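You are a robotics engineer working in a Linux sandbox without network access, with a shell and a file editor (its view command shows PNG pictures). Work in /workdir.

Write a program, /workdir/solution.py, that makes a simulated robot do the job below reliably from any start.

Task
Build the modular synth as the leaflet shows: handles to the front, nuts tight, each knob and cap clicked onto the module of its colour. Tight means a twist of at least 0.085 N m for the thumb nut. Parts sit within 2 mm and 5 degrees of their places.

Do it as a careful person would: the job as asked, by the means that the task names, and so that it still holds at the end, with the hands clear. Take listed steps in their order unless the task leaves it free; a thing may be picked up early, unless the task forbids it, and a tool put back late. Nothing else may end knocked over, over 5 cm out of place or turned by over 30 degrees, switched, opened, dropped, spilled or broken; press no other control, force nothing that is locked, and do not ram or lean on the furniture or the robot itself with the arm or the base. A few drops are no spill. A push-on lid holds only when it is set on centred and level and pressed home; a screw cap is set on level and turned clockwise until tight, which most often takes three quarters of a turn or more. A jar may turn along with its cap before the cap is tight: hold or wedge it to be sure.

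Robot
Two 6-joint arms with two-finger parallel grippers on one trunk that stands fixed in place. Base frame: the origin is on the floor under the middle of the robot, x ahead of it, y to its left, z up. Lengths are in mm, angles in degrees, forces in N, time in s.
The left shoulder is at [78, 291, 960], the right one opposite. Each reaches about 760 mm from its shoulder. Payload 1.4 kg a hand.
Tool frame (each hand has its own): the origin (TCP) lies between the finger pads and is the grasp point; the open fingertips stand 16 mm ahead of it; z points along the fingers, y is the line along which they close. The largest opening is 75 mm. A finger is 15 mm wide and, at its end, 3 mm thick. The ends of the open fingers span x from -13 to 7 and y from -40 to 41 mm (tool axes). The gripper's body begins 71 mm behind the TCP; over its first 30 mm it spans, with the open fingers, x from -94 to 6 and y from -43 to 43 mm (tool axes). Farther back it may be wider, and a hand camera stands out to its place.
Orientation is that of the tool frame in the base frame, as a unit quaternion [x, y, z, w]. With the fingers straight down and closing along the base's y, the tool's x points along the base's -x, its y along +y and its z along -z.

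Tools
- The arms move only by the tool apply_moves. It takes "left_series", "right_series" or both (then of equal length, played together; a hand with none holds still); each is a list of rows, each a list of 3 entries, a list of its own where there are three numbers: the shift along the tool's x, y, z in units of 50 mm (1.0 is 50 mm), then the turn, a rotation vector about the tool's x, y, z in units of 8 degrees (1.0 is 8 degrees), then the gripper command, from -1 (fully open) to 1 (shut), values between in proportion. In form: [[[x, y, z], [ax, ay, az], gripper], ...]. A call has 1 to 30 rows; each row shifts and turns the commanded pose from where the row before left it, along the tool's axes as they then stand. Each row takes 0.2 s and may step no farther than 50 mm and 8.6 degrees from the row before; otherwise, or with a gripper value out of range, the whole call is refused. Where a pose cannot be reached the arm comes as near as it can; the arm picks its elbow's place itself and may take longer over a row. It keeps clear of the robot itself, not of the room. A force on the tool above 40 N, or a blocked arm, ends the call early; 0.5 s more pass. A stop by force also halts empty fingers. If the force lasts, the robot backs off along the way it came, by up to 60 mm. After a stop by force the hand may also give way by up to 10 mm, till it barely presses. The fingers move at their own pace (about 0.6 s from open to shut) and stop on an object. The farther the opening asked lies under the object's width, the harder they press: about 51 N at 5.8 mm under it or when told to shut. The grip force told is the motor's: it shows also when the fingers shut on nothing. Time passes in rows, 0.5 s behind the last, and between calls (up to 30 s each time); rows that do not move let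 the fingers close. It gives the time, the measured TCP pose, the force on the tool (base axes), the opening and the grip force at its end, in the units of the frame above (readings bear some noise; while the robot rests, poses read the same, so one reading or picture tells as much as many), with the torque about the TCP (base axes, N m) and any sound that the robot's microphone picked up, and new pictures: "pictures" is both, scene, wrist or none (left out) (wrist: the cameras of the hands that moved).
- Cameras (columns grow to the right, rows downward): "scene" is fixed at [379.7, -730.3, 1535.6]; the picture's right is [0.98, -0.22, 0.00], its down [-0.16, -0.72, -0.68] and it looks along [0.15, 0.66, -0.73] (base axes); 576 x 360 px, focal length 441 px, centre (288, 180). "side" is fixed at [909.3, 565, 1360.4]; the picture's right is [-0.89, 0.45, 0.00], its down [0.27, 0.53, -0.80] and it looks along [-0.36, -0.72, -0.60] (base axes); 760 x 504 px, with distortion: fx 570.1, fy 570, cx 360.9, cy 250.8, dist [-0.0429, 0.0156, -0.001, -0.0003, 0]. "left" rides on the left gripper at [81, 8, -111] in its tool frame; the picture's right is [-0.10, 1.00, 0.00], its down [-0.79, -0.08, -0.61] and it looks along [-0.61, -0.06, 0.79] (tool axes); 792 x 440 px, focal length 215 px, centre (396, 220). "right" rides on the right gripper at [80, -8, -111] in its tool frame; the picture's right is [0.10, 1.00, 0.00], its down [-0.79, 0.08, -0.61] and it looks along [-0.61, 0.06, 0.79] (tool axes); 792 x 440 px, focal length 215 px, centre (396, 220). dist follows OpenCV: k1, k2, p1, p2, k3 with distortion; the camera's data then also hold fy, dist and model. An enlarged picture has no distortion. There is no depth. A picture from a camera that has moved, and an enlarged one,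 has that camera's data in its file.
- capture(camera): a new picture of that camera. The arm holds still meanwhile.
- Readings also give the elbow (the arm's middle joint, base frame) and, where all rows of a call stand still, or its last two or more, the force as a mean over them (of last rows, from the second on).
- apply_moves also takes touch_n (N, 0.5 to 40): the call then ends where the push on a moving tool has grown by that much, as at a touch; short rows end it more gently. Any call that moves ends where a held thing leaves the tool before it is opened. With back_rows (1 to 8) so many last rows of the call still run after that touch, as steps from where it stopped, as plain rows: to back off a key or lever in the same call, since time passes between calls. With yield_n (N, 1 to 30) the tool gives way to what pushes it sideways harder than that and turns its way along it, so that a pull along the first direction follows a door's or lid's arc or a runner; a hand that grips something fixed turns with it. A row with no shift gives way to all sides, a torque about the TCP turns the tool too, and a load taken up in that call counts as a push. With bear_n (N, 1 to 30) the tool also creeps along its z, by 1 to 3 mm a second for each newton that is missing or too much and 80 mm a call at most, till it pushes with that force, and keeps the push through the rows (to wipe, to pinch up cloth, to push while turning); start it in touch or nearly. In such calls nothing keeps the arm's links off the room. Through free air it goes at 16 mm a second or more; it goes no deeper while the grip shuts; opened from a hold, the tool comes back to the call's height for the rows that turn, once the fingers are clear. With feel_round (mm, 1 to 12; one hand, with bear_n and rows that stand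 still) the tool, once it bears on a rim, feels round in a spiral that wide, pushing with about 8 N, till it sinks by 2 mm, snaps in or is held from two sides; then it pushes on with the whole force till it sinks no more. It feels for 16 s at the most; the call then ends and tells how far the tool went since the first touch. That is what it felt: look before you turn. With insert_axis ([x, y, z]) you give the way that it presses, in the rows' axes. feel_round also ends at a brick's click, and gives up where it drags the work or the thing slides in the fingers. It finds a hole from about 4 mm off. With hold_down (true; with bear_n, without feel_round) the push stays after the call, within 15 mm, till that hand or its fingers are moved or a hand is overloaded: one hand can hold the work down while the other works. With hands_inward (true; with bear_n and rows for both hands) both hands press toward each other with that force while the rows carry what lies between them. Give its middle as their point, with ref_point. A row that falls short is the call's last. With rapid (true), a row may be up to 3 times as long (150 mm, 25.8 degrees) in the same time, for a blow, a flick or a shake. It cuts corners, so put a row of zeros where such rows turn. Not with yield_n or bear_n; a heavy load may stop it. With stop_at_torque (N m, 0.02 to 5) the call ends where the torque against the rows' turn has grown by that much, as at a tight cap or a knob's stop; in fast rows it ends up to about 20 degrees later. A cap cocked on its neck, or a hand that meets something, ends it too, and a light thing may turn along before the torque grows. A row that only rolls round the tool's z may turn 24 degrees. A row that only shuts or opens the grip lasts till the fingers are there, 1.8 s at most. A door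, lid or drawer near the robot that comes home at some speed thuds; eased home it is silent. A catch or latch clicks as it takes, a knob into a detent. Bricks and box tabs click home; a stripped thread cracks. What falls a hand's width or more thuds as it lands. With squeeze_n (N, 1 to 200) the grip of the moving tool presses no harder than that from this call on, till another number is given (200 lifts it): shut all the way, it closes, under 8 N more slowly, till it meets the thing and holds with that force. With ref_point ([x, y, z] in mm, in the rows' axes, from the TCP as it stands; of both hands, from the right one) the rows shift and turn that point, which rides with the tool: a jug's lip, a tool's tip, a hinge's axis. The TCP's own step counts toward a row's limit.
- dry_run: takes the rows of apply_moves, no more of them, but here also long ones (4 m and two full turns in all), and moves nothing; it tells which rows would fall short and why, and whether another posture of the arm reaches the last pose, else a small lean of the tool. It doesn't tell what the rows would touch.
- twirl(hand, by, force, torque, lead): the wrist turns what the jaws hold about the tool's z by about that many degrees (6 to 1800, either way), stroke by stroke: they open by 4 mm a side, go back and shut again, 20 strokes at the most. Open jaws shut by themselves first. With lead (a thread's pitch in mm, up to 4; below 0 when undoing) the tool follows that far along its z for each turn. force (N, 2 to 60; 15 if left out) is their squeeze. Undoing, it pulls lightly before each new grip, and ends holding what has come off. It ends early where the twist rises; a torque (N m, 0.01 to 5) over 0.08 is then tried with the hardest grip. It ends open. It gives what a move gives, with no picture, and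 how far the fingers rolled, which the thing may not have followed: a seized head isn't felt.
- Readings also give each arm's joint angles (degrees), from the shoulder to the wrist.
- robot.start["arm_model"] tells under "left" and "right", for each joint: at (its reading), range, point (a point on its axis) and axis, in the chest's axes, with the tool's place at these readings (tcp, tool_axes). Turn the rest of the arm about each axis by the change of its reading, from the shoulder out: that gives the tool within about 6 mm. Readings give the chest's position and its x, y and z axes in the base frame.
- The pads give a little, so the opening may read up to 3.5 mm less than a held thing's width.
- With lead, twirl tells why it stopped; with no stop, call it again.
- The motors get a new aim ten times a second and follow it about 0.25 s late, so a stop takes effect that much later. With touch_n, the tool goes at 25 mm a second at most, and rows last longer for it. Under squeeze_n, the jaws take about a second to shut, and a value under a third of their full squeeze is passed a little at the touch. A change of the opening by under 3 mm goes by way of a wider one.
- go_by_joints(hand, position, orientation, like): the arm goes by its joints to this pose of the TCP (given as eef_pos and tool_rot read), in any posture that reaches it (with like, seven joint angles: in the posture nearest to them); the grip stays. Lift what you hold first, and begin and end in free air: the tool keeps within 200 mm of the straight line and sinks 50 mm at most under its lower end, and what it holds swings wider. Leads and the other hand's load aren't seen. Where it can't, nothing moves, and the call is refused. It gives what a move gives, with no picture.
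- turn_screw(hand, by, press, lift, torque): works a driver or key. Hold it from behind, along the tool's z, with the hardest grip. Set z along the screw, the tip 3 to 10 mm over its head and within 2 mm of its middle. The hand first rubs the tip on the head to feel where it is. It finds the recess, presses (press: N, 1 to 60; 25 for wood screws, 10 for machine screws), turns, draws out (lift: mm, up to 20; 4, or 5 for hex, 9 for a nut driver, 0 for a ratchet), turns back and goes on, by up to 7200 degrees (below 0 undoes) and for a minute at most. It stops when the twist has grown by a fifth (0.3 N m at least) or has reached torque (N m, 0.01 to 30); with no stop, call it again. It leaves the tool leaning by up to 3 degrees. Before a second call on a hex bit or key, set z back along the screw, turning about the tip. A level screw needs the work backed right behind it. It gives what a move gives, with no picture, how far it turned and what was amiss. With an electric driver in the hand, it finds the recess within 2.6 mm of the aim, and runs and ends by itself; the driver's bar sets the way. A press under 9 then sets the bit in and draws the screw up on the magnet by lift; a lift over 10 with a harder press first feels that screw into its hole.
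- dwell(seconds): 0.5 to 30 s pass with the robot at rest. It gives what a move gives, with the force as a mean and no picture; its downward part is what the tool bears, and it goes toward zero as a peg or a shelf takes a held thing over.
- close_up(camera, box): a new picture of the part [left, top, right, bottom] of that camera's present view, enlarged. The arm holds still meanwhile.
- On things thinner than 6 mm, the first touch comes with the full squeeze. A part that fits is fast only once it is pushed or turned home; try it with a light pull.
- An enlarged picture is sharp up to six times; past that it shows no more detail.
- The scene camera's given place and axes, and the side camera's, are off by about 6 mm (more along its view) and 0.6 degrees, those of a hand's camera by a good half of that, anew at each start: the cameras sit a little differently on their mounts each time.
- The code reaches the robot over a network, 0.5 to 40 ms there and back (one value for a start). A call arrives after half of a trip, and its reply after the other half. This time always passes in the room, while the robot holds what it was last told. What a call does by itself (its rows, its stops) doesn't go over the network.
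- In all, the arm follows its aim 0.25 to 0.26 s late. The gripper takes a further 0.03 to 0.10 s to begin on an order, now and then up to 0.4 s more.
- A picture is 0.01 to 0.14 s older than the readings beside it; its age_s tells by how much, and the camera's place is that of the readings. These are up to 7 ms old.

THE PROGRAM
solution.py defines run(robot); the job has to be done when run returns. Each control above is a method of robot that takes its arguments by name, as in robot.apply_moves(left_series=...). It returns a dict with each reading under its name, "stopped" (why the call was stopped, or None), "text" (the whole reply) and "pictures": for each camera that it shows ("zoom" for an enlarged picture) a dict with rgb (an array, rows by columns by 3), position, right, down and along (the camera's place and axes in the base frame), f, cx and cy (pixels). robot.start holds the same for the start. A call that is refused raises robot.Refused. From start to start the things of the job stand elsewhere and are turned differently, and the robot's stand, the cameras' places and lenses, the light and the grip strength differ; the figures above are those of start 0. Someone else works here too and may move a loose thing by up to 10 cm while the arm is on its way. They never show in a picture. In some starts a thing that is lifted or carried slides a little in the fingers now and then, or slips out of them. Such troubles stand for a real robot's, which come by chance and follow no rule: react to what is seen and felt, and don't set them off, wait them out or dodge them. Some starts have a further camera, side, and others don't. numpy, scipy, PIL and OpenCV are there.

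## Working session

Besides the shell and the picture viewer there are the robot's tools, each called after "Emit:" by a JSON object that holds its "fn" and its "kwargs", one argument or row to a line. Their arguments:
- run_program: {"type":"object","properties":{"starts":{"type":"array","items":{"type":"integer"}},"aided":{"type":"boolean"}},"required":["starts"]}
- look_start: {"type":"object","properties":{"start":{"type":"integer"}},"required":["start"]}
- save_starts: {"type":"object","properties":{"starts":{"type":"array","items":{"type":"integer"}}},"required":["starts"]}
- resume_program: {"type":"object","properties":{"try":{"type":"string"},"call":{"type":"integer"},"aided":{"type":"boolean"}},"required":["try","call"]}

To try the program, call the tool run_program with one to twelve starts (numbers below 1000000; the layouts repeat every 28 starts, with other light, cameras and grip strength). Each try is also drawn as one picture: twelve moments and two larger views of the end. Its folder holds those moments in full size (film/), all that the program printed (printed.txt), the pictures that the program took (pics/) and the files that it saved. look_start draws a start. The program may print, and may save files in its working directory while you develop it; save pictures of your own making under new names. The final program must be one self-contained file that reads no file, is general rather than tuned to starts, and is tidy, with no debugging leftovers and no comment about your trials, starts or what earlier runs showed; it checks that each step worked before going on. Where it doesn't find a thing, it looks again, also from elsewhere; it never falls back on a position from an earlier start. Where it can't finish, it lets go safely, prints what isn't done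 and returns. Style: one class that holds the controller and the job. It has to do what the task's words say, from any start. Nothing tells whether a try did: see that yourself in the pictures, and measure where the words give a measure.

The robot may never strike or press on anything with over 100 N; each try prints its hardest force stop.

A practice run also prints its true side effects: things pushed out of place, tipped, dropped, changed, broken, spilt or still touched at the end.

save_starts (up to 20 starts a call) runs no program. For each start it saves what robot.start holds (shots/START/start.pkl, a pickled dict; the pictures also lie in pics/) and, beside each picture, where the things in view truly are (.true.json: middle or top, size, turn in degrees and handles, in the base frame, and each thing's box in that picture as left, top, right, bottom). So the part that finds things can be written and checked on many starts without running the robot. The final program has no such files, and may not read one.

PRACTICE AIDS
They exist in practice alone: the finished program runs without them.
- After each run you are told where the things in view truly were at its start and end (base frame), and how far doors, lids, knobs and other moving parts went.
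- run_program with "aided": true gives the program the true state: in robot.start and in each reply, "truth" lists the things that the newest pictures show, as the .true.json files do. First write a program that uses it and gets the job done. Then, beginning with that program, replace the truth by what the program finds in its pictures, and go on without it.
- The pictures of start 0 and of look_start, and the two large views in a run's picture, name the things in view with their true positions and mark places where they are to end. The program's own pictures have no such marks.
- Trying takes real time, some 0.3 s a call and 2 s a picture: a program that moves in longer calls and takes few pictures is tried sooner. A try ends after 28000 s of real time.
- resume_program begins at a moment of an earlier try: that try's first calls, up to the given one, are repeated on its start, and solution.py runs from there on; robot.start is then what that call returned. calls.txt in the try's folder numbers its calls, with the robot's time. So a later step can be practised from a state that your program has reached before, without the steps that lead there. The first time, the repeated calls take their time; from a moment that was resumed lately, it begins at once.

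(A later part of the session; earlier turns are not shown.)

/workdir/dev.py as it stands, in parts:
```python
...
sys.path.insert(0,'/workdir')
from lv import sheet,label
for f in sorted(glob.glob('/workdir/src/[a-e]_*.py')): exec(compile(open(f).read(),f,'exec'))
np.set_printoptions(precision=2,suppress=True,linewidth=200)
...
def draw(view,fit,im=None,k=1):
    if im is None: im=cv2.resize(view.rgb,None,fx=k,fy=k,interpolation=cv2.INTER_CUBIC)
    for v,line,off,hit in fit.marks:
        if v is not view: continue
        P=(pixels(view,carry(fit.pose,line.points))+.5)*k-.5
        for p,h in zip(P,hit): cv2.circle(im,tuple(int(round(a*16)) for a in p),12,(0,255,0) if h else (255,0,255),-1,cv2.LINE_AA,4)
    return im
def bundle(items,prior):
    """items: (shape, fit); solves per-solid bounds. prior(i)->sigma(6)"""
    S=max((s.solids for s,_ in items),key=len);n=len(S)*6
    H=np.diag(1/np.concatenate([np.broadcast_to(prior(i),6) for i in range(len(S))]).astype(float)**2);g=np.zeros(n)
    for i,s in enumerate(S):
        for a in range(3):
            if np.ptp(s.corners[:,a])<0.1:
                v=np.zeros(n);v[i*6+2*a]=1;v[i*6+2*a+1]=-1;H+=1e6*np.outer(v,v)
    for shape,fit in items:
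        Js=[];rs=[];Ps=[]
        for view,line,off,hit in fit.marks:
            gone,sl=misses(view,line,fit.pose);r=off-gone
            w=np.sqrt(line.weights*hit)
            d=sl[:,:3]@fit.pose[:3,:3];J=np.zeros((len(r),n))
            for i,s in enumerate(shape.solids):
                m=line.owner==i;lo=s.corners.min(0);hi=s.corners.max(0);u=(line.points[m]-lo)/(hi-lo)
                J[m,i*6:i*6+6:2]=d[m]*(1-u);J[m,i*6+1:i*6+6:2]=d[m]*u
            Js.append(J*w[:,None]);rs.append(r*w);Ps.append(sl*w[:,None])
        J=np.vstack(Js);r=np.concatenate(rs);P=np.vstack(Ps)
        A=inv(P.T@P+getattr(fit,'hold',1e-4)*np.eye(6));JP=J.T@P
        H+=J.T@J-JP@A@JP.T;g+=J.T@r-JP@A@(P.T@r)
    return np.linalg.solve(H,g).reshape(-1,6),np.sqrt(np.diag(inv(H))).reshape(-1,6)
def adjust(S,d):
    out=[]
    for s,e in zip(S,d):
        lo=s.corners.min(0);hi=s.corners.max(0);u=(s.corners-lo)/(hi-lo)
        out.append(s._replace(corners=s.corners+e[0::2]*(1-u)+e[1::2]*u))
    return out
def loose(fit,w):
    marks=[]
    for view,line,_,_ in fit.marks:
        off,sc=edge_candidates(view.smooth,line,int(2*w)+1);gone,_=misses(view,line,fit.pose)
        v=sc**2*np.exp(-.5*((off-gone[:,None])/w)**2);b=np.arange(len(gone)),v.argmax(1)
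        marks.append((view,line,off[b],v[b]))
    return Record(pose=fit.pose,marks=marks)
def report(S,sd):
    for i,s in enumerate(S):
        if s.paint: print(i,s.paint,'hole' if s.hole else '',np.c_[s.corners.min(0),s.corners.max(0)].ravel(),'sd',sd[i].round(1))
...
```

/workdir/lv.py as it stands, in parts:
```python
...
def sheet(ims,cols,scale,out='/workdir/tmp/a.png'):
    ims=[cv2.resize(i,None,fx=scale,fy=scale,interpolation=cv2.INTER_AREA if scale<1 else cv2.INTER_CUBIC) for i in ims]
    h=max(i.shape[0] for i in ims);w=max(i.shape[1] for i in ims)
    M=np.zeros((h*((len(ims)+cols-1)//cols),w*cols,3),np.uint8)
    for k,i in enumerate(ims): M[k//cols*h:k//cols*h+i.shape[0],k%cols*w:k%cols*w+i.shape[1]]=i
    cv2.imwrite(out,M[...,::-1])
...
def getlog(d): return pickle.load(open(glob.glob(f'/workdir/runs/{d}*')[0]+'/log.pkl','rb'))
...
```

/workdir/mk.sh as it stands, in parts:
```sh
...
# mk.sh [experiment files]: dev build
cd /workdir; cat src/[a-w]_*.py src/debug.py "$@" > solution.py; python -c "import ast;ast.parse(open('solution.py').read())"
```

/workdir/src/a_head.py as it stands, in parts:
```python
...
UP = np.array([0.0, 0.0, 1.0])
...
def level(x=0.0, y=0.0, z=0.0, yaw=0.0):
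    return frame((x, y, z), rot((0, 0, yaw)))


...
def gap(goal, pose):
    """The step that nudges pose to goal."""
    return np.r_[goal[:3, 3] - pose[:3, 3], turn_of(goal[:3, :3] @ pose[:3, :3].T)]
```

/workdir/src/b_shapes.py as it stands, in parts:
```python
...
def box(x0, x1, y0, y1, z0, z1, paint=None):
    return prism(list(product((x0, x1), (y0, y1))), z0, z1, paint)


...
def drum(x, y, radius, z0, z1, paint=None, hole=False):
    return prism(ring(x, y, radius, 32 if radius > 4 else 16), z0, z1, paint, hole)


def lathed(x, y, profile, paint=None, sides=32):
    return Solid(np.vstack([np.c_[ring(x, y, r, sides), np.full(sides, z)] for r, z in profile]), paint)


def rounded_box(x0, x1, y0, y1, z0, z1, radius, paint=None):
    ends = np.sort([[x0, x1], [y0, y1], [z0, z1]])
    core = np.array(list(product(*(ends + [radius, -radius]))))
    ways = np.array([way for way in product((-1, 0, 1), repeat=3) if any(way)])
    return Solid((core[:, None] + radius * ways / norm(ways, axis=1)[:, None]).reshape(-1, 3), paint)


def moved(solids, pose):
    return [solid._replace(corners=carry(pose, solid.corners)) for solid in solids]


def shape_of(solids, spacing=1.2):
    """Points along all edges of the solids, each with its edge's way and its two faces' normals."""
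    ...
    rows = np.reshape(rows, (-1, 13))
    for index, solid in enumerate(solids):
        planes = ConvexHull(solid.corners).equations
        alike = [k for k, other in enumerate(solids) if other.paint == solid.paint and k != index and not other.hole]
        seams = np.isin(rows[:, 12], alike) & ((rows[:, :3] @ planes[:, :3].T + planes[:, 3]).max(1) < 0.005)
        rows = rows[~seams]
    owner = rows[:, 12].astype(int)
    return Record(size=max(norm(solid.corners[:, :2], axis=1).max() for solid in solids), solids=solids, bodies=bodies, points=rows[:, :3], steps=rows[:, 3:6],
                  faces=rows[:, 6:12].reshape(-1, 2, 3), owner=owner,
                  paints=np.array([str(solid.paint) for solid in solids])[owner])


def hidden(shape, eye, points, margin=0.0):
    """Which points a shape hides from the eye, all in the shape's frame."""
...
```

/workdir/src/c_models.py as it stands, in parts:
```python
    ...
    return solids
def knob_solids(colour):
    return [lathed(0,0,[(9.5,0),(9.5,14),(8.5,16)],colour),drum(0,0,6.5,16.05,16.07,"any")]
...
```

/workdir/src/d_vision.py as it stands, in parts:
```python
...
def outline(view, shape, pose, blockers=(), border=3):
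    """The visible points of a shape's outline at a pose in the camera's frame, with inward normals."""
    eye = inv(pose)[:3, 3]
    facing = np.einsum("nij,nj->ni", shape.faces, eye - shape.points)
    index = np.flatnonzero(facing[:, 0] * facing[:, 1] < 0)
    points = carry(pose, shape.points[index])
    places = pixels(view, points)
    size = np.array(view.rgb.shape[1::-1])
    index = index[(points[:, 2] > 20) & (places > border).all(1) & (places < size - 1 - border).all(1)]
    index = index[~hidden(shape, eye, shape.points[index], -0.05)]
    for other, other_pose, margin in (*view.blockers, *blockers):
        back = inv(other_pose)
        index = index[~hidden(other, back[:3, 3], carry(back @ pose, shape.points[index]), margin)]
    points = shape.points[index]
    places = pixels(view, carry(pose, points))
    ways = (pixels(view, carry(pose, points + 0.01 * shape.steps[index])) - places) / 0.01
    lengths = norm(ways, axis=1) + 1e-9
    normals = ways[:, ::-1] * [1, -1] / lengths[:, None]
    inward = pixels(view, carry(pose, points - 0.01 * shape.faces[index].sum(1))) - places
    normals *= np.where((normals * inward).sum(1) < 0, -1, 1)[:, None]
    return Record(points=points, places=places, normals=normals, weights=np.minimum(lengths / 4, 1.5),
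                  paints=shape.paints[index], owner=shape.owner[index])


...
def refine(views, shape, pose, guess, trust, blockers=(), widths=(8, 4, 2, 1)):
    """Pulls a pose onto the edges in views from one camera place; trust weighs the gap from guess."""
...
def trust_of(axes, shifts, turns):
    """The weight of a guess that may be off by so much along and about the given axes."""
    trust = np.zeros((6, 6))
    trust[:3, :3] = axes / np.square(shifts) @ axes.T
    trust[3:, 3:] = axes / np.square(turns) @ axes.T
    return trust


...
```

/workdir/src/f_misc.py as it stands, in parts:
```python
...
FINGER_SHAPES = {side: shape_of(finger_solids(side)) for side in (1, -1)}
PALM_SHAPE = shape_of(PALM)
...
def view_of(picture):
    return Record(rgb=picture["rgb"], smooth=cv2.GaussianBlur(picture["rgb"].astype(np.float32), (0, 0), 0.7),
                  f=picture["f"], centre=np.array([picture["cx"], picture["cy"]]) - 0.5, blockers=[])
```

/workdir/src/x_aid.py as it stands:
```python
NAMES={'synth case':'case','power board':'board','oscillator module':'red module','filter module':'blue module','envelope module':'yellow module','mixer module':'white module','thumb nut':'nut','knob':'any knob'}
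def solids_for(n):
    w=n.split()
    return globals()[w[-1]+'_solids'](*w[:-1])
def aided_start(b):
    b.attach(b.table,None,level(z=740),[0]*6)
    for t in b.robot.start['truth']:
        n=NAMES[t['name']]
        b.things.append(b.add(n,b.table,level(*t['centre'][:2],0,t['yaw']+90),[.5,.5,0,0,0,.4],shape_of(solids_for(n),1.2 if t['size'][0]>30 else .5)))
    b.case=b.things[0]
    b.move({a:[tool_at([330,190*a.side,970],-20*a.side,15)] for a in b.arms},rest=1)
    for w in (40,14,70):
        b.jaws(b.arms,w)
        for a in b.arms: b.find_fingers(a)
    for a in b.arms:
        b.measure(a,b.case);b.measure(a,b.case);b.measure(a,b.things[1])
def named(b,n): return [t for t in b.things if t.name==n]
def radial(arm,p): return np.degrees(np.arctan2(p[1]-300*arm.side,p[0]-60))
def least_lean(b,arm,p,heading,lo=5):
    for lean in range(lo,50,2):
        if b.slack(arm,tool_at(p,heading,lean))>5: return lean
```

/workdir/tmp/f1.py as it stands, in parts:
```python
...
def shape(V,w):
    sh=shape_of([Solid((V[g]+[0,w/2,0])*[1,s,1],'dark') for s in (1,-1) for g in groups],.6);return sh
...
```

View /workdir/tmp/a.png

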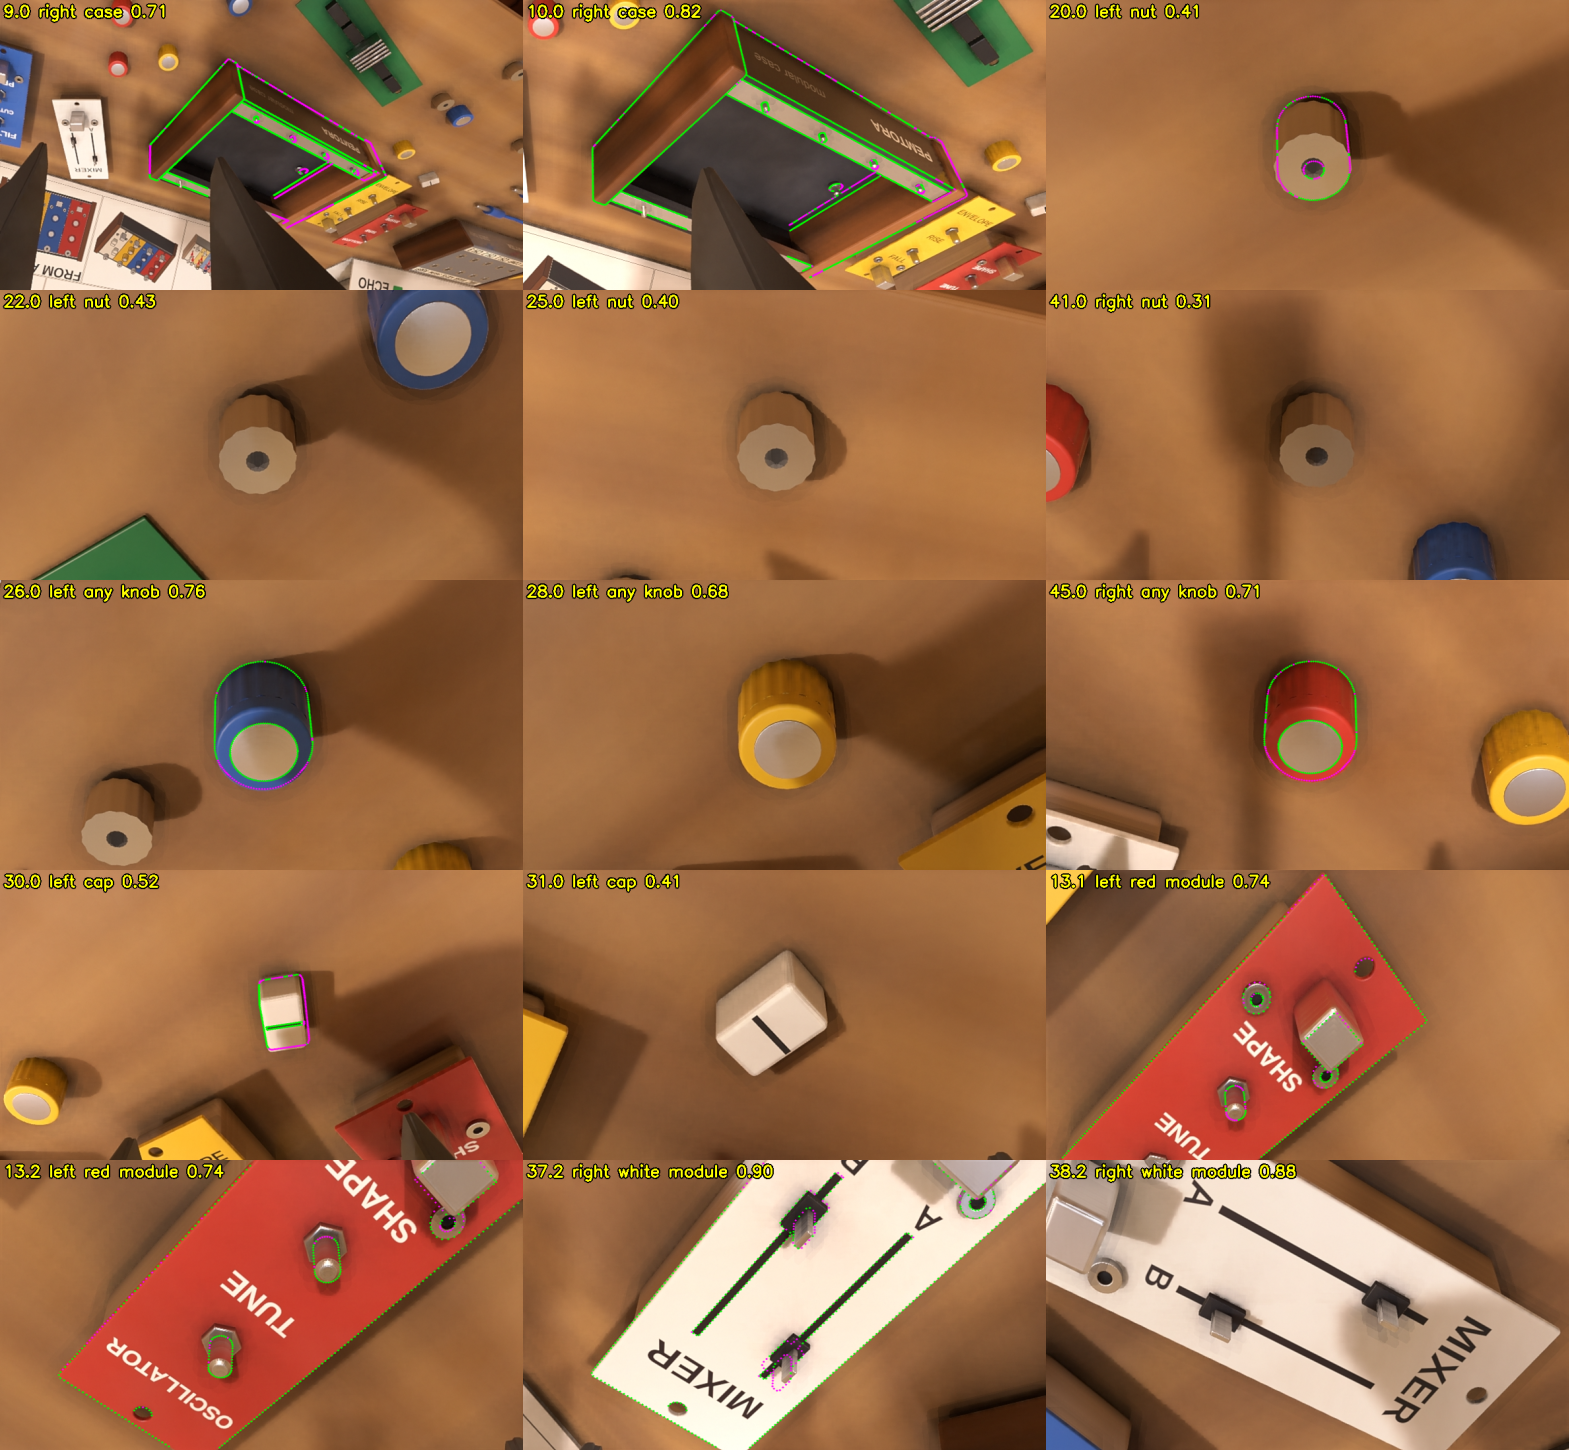

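```bash
cd /workdir && python - <<'E'
s=open('dev.py').read()
s=s.replace("[a-e]_*.py","[a-w]_*.py").replace("from lv import sheet,label","from lv import sheet,label,getlog")
s=s.replace("A=inv(P.T@P+getattr(fit,'hold',1e-4)*np.eye(6));JP=J.T@P\n        H+=J.T@J-JP@A@JP.T;g+=J.T@r-JP@A@(P.T@r)","hold=getattr(fit,'hold',1e-4*np.eye(6));A=inv(P.T@P+hold);JP=J.T@P\n        H+=J.T@J-JP@A@JP.T;g+=J.T@r-JP@A@(P.T@r+hold@gap(getattr(fit,'guess',fit.pose),fit.pose))")
s+='''
def unpack(v):
    return view_of(dict(rgb=cv2.imdecode(v['png'],1),f=v['f'],cx=v['centre'][0]+.5,cy=v['centre'][1]+.5))
def blockers_of(e):
    T=inv(e['cam'])@e['tool']
    return [(PALM_SHAPE,T,.8)]+[(FINGER_SHAPES[s],T@level(y=s*e['width']/2),.8) for s in (1,-1)]
'''
open('dev.py','w').write(s)
E
cat > tmp/m1.py <<'E'
exec(open('dev.py').read())
L=getlog('009')
PT=27
def mod(c):
    S=[box(-66,66,-24.7,24.7,PT-1.6,PT,c),box(-51,51,-22,22,0,PT-2),rounded_box(-53,-40,-7,7,PT,47,1.2,'any')]
    for s in (-1,1): S+=[drum(s*61.1,0,2.7,PT-.02,PT,c,hole=True),drum(-35.8,s*16,3.8,PT+2,PT+2.02,'any'),drum(-35.8,s*16,1.75,PT+2.1,PT+2.12,'dark')]
    if c=='white':
        for x,y in ((24.5,11),(-8,-11)): S+=[box(-20,36,y-1,y+1,PT+.1,PT+.12,'dark'),box(x-4,x+4,y-3,y+3,PT+.2,PT+3,'dark'),box(x-2,x+2,y-.6,y+.6,PT+3,PT+11,'any')]
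    else:
        for x in (26,-12): S+=[lathed(x,0,[(3,PT+3),(3,PT+11.5),(2,PT+12.5)],'any'),drum(x,0,2,PT+12.6,PT+12.62,'any')]
    return S
def paint(S,c): return [s._replace(paint=c) if s.paint in ('red','blue','yellow') else s for s in S]
ims=[]
for grp in (('red','blue','yellow'),('white',)):
    E=[e for e in L if e['name'].split()[0] in grp and 'module' in e['name']]
    for e in E: e['v']=[unpack(v) for v in e['views']]
    S=mod(grp[0])
    for w in (5,3,2,1.5,1):
        items=[]
        shapes={c:shape_of(paint(S,c),.6) for c in grp}
        for e in E:
            sh=shapes[e['name'].split()[0]]
            f=refine(e['v'],sh,e['pose'],e['pose'],np.eye(6)*.01,blockers_of(e),(2,1));e['pose']=f.pose;e['f']=f
            items.append((sh,loose(f,w)))
        d,sd=bundle(items,lambda i:[1,1,1,1,.3,.001] if i==0 else .5)
        S=adjust(S,d)
        c=(S[3].corners.mean(0)+S[6].corners.mean(0))/2;k=122.4/(S[6].corners.mean(0)-S[3].corners.mean(0))[0];c[2]=PT
        S=[s._replace(corners=(s.corners-c)*k+[0,0,PT]) for s in S]
    print([round(e['f'].share,2) for e in E]);report(S,sd)
    ims+=[draw(e['v'][k],e['f']) for e,k in ((E[1],1),(E[2],2),(E[-1],2))]
pickle.dump([{k:v for k,v in e.items() if k not in ('v','f','views','marks')} for e in L],open('tmp/l9.pkl','wb'))
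sheet(ims,2,1)
E
python tmp/m1.py
```

```text
[np.float64(0.94), np.float64(0.78), np.float64(0.84), np.float64(0.95), np.float64(0.94), np.float64(0.94), np.float64(0.77), np.float64(0.96), np.float64(0.93), np.float64(0.91), np.float64(0.94), np.float64(0.97)]
0 red  [-66.14  66.13 -24.9   24.83  25.82  27.  ] sd [0.2 0.3 0.1 0.1 0.  0. ]
2 any  [-52.78 -40.86  -6.93   6.93  26.92  47.  ] sd [0.2 0.1 0.1 0.1 0.  0.1]
3 red hole [-63.86 -58.54  -2.61   2.61  26.51  26.53] sd [0.5 0.5 0.5 0.5 0.4 0.4]
4 any  [-39.93 -31.86 -20.03 -11.99  29.07  29.09] sd [0.1 0.1 0.1 0.1 0.  0. ]
5 dark  [-37.65 -34.16 -17.76 -14.24  29.11  29.13] sd [0.1 0.1 0.1 0.1 0.  0. ]
6 red hole [58.77 63.63 -2.48  2.48 26.3  26.32] sd [0.5 0.5 0.5 0.5 0.4 0.4]
7 any  [-39.93 -31.84  11.93  19.98  29.06  29.08] sd [0.1 0.1 0.1 0.1 0.  0. ]
8 dark  [-37.65 -34.16  14.2   17.7   29.1   29.12] sd [0.1 0.1 0.1 0.1 0.  0. ]
9 any  [23.02 28.96 -2.98  2.97 29.15 40.26] sd [0.2 0.2 0.1 0.1 0.1 0.1]
10 any  [23.77 28.2  -2.03  2.17 40.08 40.1 ] sd [0.2 0.2 0.2 0.1 0.1 0.1]
11 any  [-14.91  -8.94  -3.     2.98  29.15  40.2 ] sd [0.1 0.1 0.1 0.1 0.  0.1]
12 any  [-14.21  -9.84  -2.13   2.17  40.15  40.17] sd [0.1 0.1 0.1 0.1 0.1 0.1]
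[np.float64(0.95), np.float64(0.97), np.float64(0.98), np.float64(0.96)]
0 white  [-66.26  66.35 -24.92  24.86  26.5   27.  ] sd [0.2 0.2 0.1 0.1 0.1 0. ]
2 any  [-52.91 -40.95  -6.82   6.93  27.41  47.34] sd [0.1 0.1 0.1 0.1 0.1 0.1]
3 white hole [-63.84 -58.56  -2.67   2.69  27.28  27.3 ] sd [0.2 0.2 0.1 0.1 0.1 0.1]
4 any  [-40.   -31.85 -19.95 -11.89  29.43  29.45] sd [0.1 0.1 0.1 0.1 0.1 0.1]
5 dark  [-37.67 -34.21 -17.68 -14.17  29.47  29.49] sd [0.1 0.1 0.1 0.1 0.1 0.1]
6 white hole [58.48 63.92 -2.69  2.67 26.97 26.99] sd [0.2 0.2 0.1 0.1 0.1 0.1]
7 any  [-39.97 -31.89  12.    20.05  29.38  29.4 ] sd [0.1 0.1 0.1 0.1 0.1 0.1]
8 dark  [-37.7  -34.16  14.17  17.78  29.26  29.28] sd [0.1 0.1 0.1 0.1 0.1 0.1]
9 dark  [-19.82  35.92   9.96  11.9   27.48  27.5 ] sd [0.1 0.2 0.1 0.1 0.  0. ]
10 dark  [19.21 28.88  8.09 13.89 27.31 29.05] sd [0.1 0.2 0.1 0.1 0.1 0.1]
11 any  [21.77 26.35 10.25 11.75 29.43 38.01] sd [0.1 0.2 0.1 0.1 0.1 0.1]
12 dark  [-19.81  35.88 -12.   -10.07  27.55  27.57] sd [0.1 0.2 0.1 0.1 0.  0. ]
13 dark  [-12.8   -3.05 -13.87  -8.05  27.47  29.13] sd [0.1 0.1 0.1 0.1 0.1 0.1]
14 any  [-10.3   -5.55 -11.68 -10.22  29.56  38.16] sd [0.1 0.1 0.1 0.1 0.1 0.1]
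```

View /workdir/tmp/a.png

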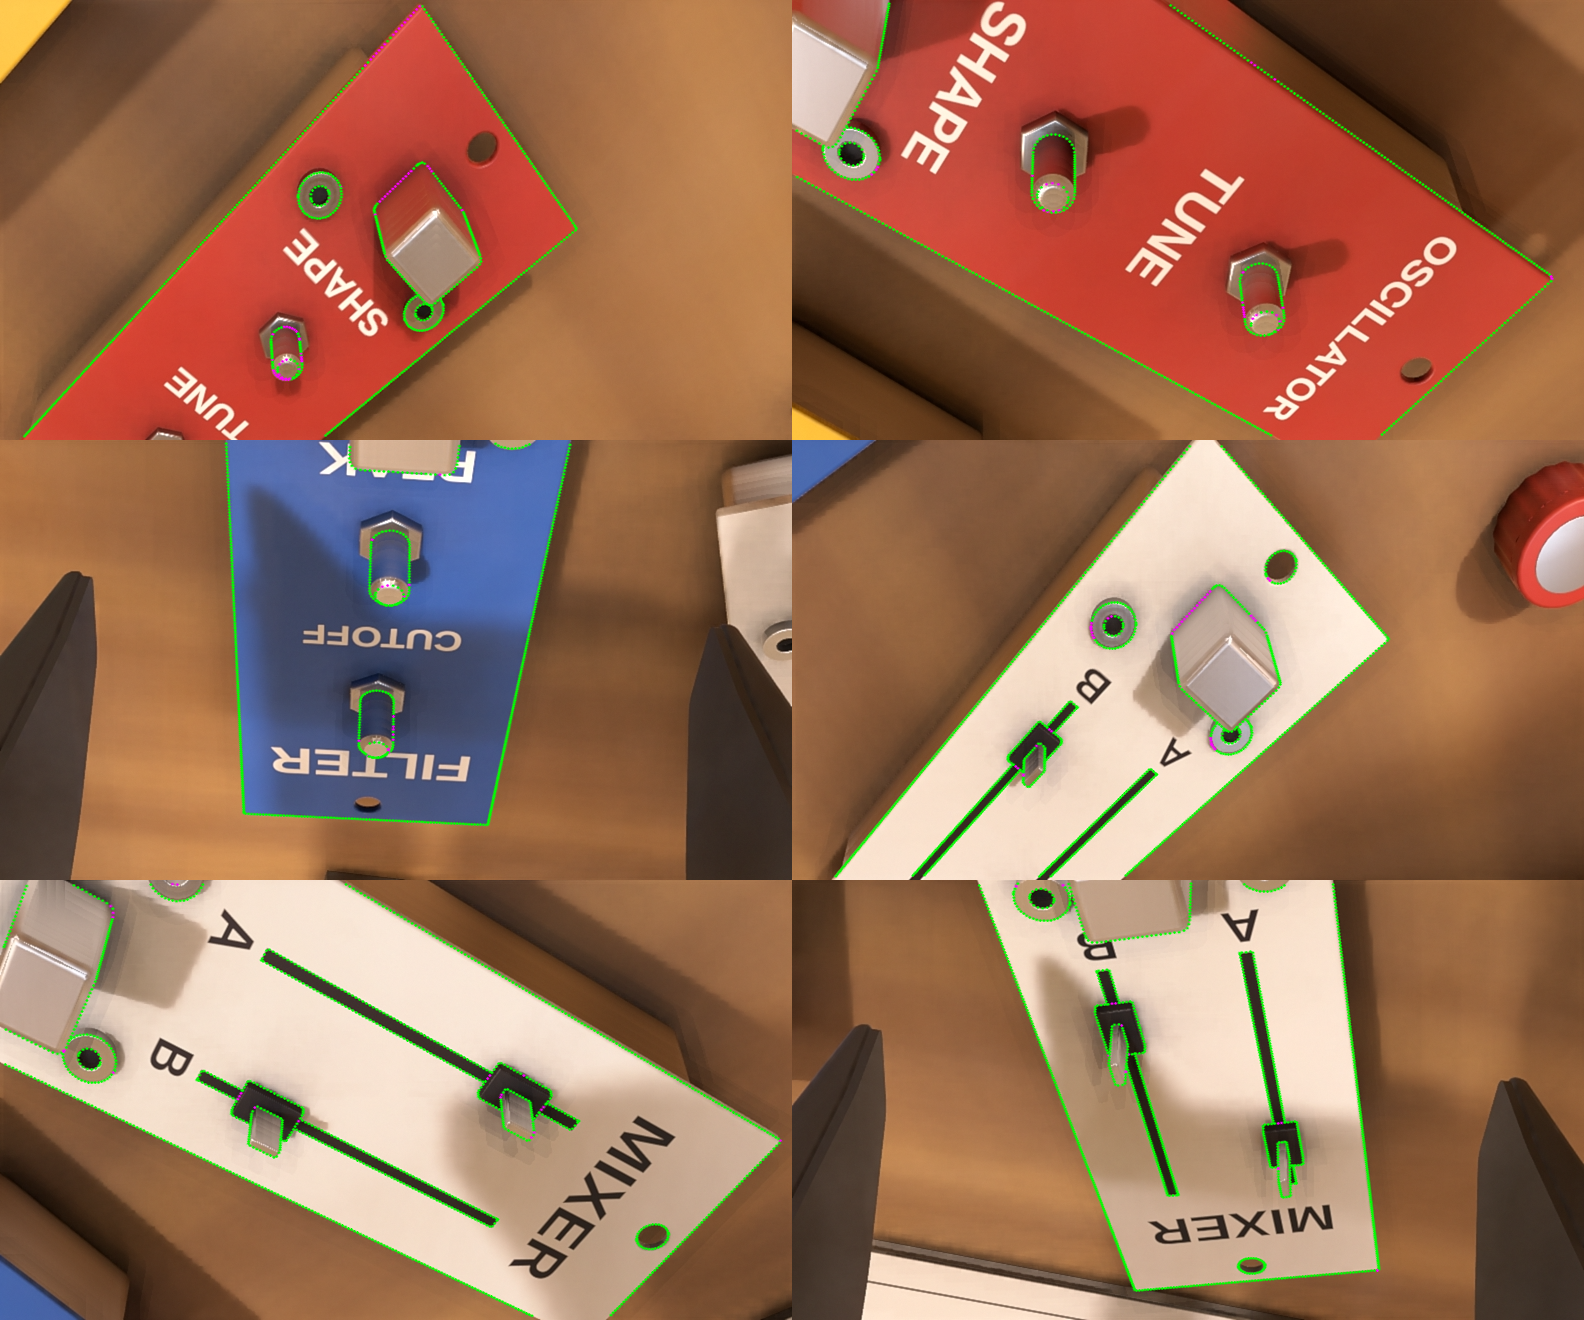

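```bash
cd /workdir && python - <<'E'
s=open('src/c_models.py').read()
a=s.index('PT=27');b=s.index('def knob_solids')
s=s[:a]+'''PANEL_TOP, PANEL = 26.6, 1.6
SHAFTS, LEVERS = ((26, 0), (-12, 0)), ((24, 11), (-8, -11))
def module_solids(colour):
    solids = [box(-66.25, 66.25, -24.9, 24.9, -1.2, 0, colour), box(-51, 51, -22, 22, -PANEL_TOP, -2),
              rounded_box(-53, -41, -7, 7, 0, 20, 1.2, "any")]
    for s in (-1, 1):
        solids += [drum(s * 61.25, 0, 2.7, -1.2, 0, colour, hole=True), drum(-36, s * 16, 4, 0, 1.9),
                   drum(-36, s * 16, 4, 2, 2.02, "any"), drum(-36, s * 16, 1.75, 2.05, 2.07, "dark")]
    if colour == "white":
        for x, y in LEVERS:
            solids += [box(-19.9, 35.9, y - 1, y + 1, 0.2, 0.22, "dark"), rounded_box(x - 5, x + 5, y - 3, y + 3, 0, 2, 0.4, "dark"),
                       box(x - 2.35, x + 2.35, y - 0.75, y + 0.75, 2.1, 10.8, "any")]
    else:
        solids += [lathed(x, y, [(3, 2.1), (3, 12.1), (2.1, 13.1)], "any") for x, y in SHAFTS]
    return moved(solids, level(z=PANEL_TOP))
'''+s[b:]
open('src/c_models.py','w').write(s)
s=open('src/d_vision.py').read()
s=s.replace('''    index = index[~hidden(shape, eye, shape.points[index], -0.05)]''','''    lifted = shape.points[index] + 1.25 * UP * shape.holes[index, None]
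    index = index[~hidden(shape, eye, lifted, -0.05)]''')
open('src/d_vision.py','w').write(s)
s=open('src/b_shapes.py').read()
s=s.replace('''owner=owner,
''','''owner=owner, holes=np.array([solid.hole for solid in solids])[owner],
''')
open('src/b_shapes.py','w').write(s)
E
cat > tmp/m2.py <<'E'
exec(open('dev.py').read());exec(open('src/x_aid.py').read())
L=getlog('009');out=[]
for i,e in enumerate(L):
    if e['name'] in ('case','board') or 'module' in e['name']:
        sh=shape_of(solids_for(e['name']));v=[unpack(v) for v in e['views']]
        f=refine(v,sh,e['pose'],e['pose'],np.eye(6)*.001,blockers_of(e),(4,3,2,1,1))
        print(i,e['name'],round(f.share,2),gap(f.pose,e['pose']),f.spread)
E
python tmp/m2.py; cat tmp/c1.py
```

```text
6 case 0.83 [ 0.03 -0.   -0.41  0.08  0.04  0.  ] [0.16 0.12 0.55 0.13 0.14 0.06]
7 case 0.89 [ 0.05 -0.01 -0.26  0.07  0.04  0.01] [0.07 0.05 0.24 0.06 0.06 0.03]
8 board 0.94 [-0.02 -0.01  0.01  0.11 -0.06 -0.05] [0.09 0.11 0.19 0.15 0.06 0.04]
9 case 0.76 [-0.25 -0.1  -1.13  0.25  0.03  0.01] [0.34 0.16 0.8  0.18 0.13 0.08]
10 case 0.85 [-0.21 -0.04  1.3  -0.24 -0.32 -0.17] [0.14 0.07 0.34 0.08 0.05 0.04]
11 board 0.86 [ 0.4  -0.23  0.65 -0.38 -0.13 -0.14] [0.28 0.16 0.41 0.22 0.12 0.14]
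12 red module 0.94 [ 0.2  -0.54  0.97  0.12  0.32  0.43] [0.06 0.08 0.1  0.1  0.08 0.1 ]
13 red module 0.77 [ 0.07 -0.11  1.01 -0.42  0.07  0.13] [0.04 0.04 0.13 0.1  0.06 0.05]
14 red module 0.84 [ 0.06 -0.06  0.53  0.06  0.06  0.04] [0.03 0.03 0.11 0.09 0.05 0.04]
15 red module 0.94 [ 0.08  0.06  1.05 -0.18  0.09  0.09] [0.03 0.03 0.08 0.04 0.04 0.06]
16 yellow module 0.94 [ 0.04 -0.32  1.48 -0.04  0.04  0.03] [0.06 0.05 0.13 0.09 0.08 0.1 ]
17 yellow module 0.95 [-0.05 -0.08  0.78 -0.18 -0.17 -0.06] [0.03 0.03 0.11 0.09 0.06 0.04]
18 yellow module 0.75 [ 0.02 -0.02  0.37 -0.03  0.05  0.05] [0.03 0.03 0.11 0.09 0.07 0.04]
19 yellow module 0.96 [ 0.01  0.06  1.19 -0.28  0.02 -0.02] [0.04 0.02 0.1  0.04 0.06 0.07]
32 blue module 0.94 [-0.54 -0.32  1.17 -0.18 -0.89 -1.11] [0.05 0.05 0.12 0.06 0.07 0.09]
33 blue module 0.92 [-0.15  0.    0.07  0.52 -0.1  -0.2 ] [0.03 0.03 0.1  0.07 0.05 0.03]
34 blue module 0.91 [-0.04 -0.01  0.99 -0.57 -0.13 -0.2 ] [0.03 0.03 0.11 0.09 0.05 0.04]
35 blue module 0.96 [-0.12  0.07  1.19 -0.22 -0.16 -0.17] [0.03 0.02 0.09 0.03 0.04 0.05]
36 white module 0.94 [-0.17 -0.31  1.25 -0.36 -0.24 -0.29] [0.06 0.06 0.1  0.08 0.08 0.09]
37 white module 0.97 [-0.15  0.13  0.    0.45 -0.07 -0.24] [0.03 0.03 0.1  0.07 0.04 0.04]
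38 white module 0.94 [ 0.04  0.07  0.66 -0.17  0.09  0.06] [0.02 0.02 0.09 0.07 0.05 0.03]
39 white module 0.95 [-0.1   0.17  1.13 -0.28 -0.08 -0.12] [0.03 0.02 0.09 0.04 0.04 0.05]
exec(open('dev.py').read())
P=pickle.load(open('tmp/poses.pkl','rb'))
rows=[]
for s in STARTS:
    L,T,_=load(s)
    for h in SIDE:
        foot=np.array([60,300*SIDE[h],960.]);prev=joints_of(foot,tool_at([230,360*SIDE[h],1000],0,15))
        for (s2,h2,i),d in P.items():
            if (s2,h2)!=(s,h): continue
            R=rd(L[i]['r'],h);v=mkview(L[i]);q=joints_of(foot,R)
            if d['case'][1]>.87: rows.append(dict(s=s,h=h,R=R,cam=v.read,q=q,dq=q-prev,case=T['synth case'],fit=d['case'][0],foot=foot,F=L[i]['r'][h+'_contact_force'],Tq=L[i]['r'][h+'_torque']))
            prev=q
pickle.dump(rows,open('tmp/rows.pkl','wb'))
for r in rows[::9]: M=inv(r['R'])@r['cam'];print(r['h'],M[:3,3],turn_of(M))
```

```bash
cd /workdir && cat > tmp/m3.py <<'E'
exec(open('dev.py').read())
L=getlog('009')
ims=[]
for n,S,ref,size in (('any knob',[drum(0,0,9.4,0,13,'any'),lathed(0,0,[(9.3,13.2),(9.2,15),(8.9,15.7),(8.2,16)],'any'),drum(0,0,6.5,16.05,16.07,"any")],2,13),
   ('nut',[drum(0,0,6.9,0,13.9,"any"),drum(0,0,6.9,14,14.02,"white"),drum(0,0,2,14.05,14.07,"dark")],1,13.8),
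   ('cap',[rounded_box(-9,9,-6,6,0,14,1.2,"any"),box(-.6,.6,-5.5,5.5,14.05,14.07,"dark")],0,None)):
    E=[e for e in L if e['name']==n]
    for e in E: e['v']=[unpack(v) for v in e['views']]
    for w in (6,5,3,2,1.5,1,1):
        items=[];sh=shape_of(S,.4)
        for e in E:
            tr=trust_of(e['guess'][:3,:3],[3,3,1],[.3,.3,20])
            f=refine(e['v'],sh,e['pose'],e['guess'],tr,blockers_of(e),(w,max(w/2,1)));e['pose']=f.pose;e['f']=f
            g=loose(f,w);g.hold=tr;g.guess=e['guess'];items.append((sh,g))
        d,sd=bundle(items,lambda i:[1,1,1,1,.001,.5] if i==0 else .5)
        S=adjust(S,d);c=S[0].corners.mean(0)*[1,1,0]
        S=[s._replace(corners=(s.corners-c)) for s in S]
    print([(round(float(e['f'].share),2),round(float(gap(e['cam']@e['pose'],e['cam']@e['guess'])[2]),1)) for e in E]);report(S,sd)
    ims+=[draw(e['v'][0],e['f'])[70:370,246:546] for e in (E[0],E[1],E[-1])]
sheet(ims,3,1.3)
E
python tmp/m3.py
```

```text
[(0.91, -0.6), (0.94, -0.7), (0.9, -0.7), (0.94, -1.0), (0.93, 0.5), (0.93, 0.7), (0.89, 0.1), (0.94, 0.3), (0.89, 1.5), (0.95, 1.5), (0.94, -0.0), (0.93, 0.0)]
0 any  [-9.58  9.58 -9.58  9.58 -0.   15.13] sd [0.2 0.2 0.2 0.2 0.  0.1]
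1 any  [-9.42  9.43 -9.46  9.44 15.41 15.47] sd [0.2 0.2 0.2 0.2 0.  0. ]
2 any  [-6.56  6.5  -6.49  6.48 16.04 16.06] sd [0.2 0.2 0.2 0.2 0.  0. ]
[(0.94, -0.8), (0.95, -0.7), (0.93, -0.3), (0.96, -0.2), (0.98, -0.1), (0.93, 0.0), (0.94, 1.5), (0.92, 1.6)]
0 any  [-7.66  7.66 -7.68  7.68  0.   11.15] sd [0.2 0.2 0.2 0.2 0.  0.1]
1 white  [-7.66  7.69 -7.66  7.7  11.13 11.15] sd [0.2 0.2 0.2 0.2 0.1 0.1]
2 dark  [-2.31  2.35 -2.31  2.35 11.15 11.17] sd [0.2 0.2 0.2 0.2 0.1 0.1]
[(0.96, -0.1), (0.98, -0.0)]
0 any  [-9.88  9.88 -6.44  6.44  0.   13.62] sd [0.3 0.3 0.3 0.3 0.  0.1]
1 dark  [-0.65  0.69 -5.42  5.41 13.68 13.7 ] sd [0.3 0.3 0.3 0.3 0.2 0.2]
```

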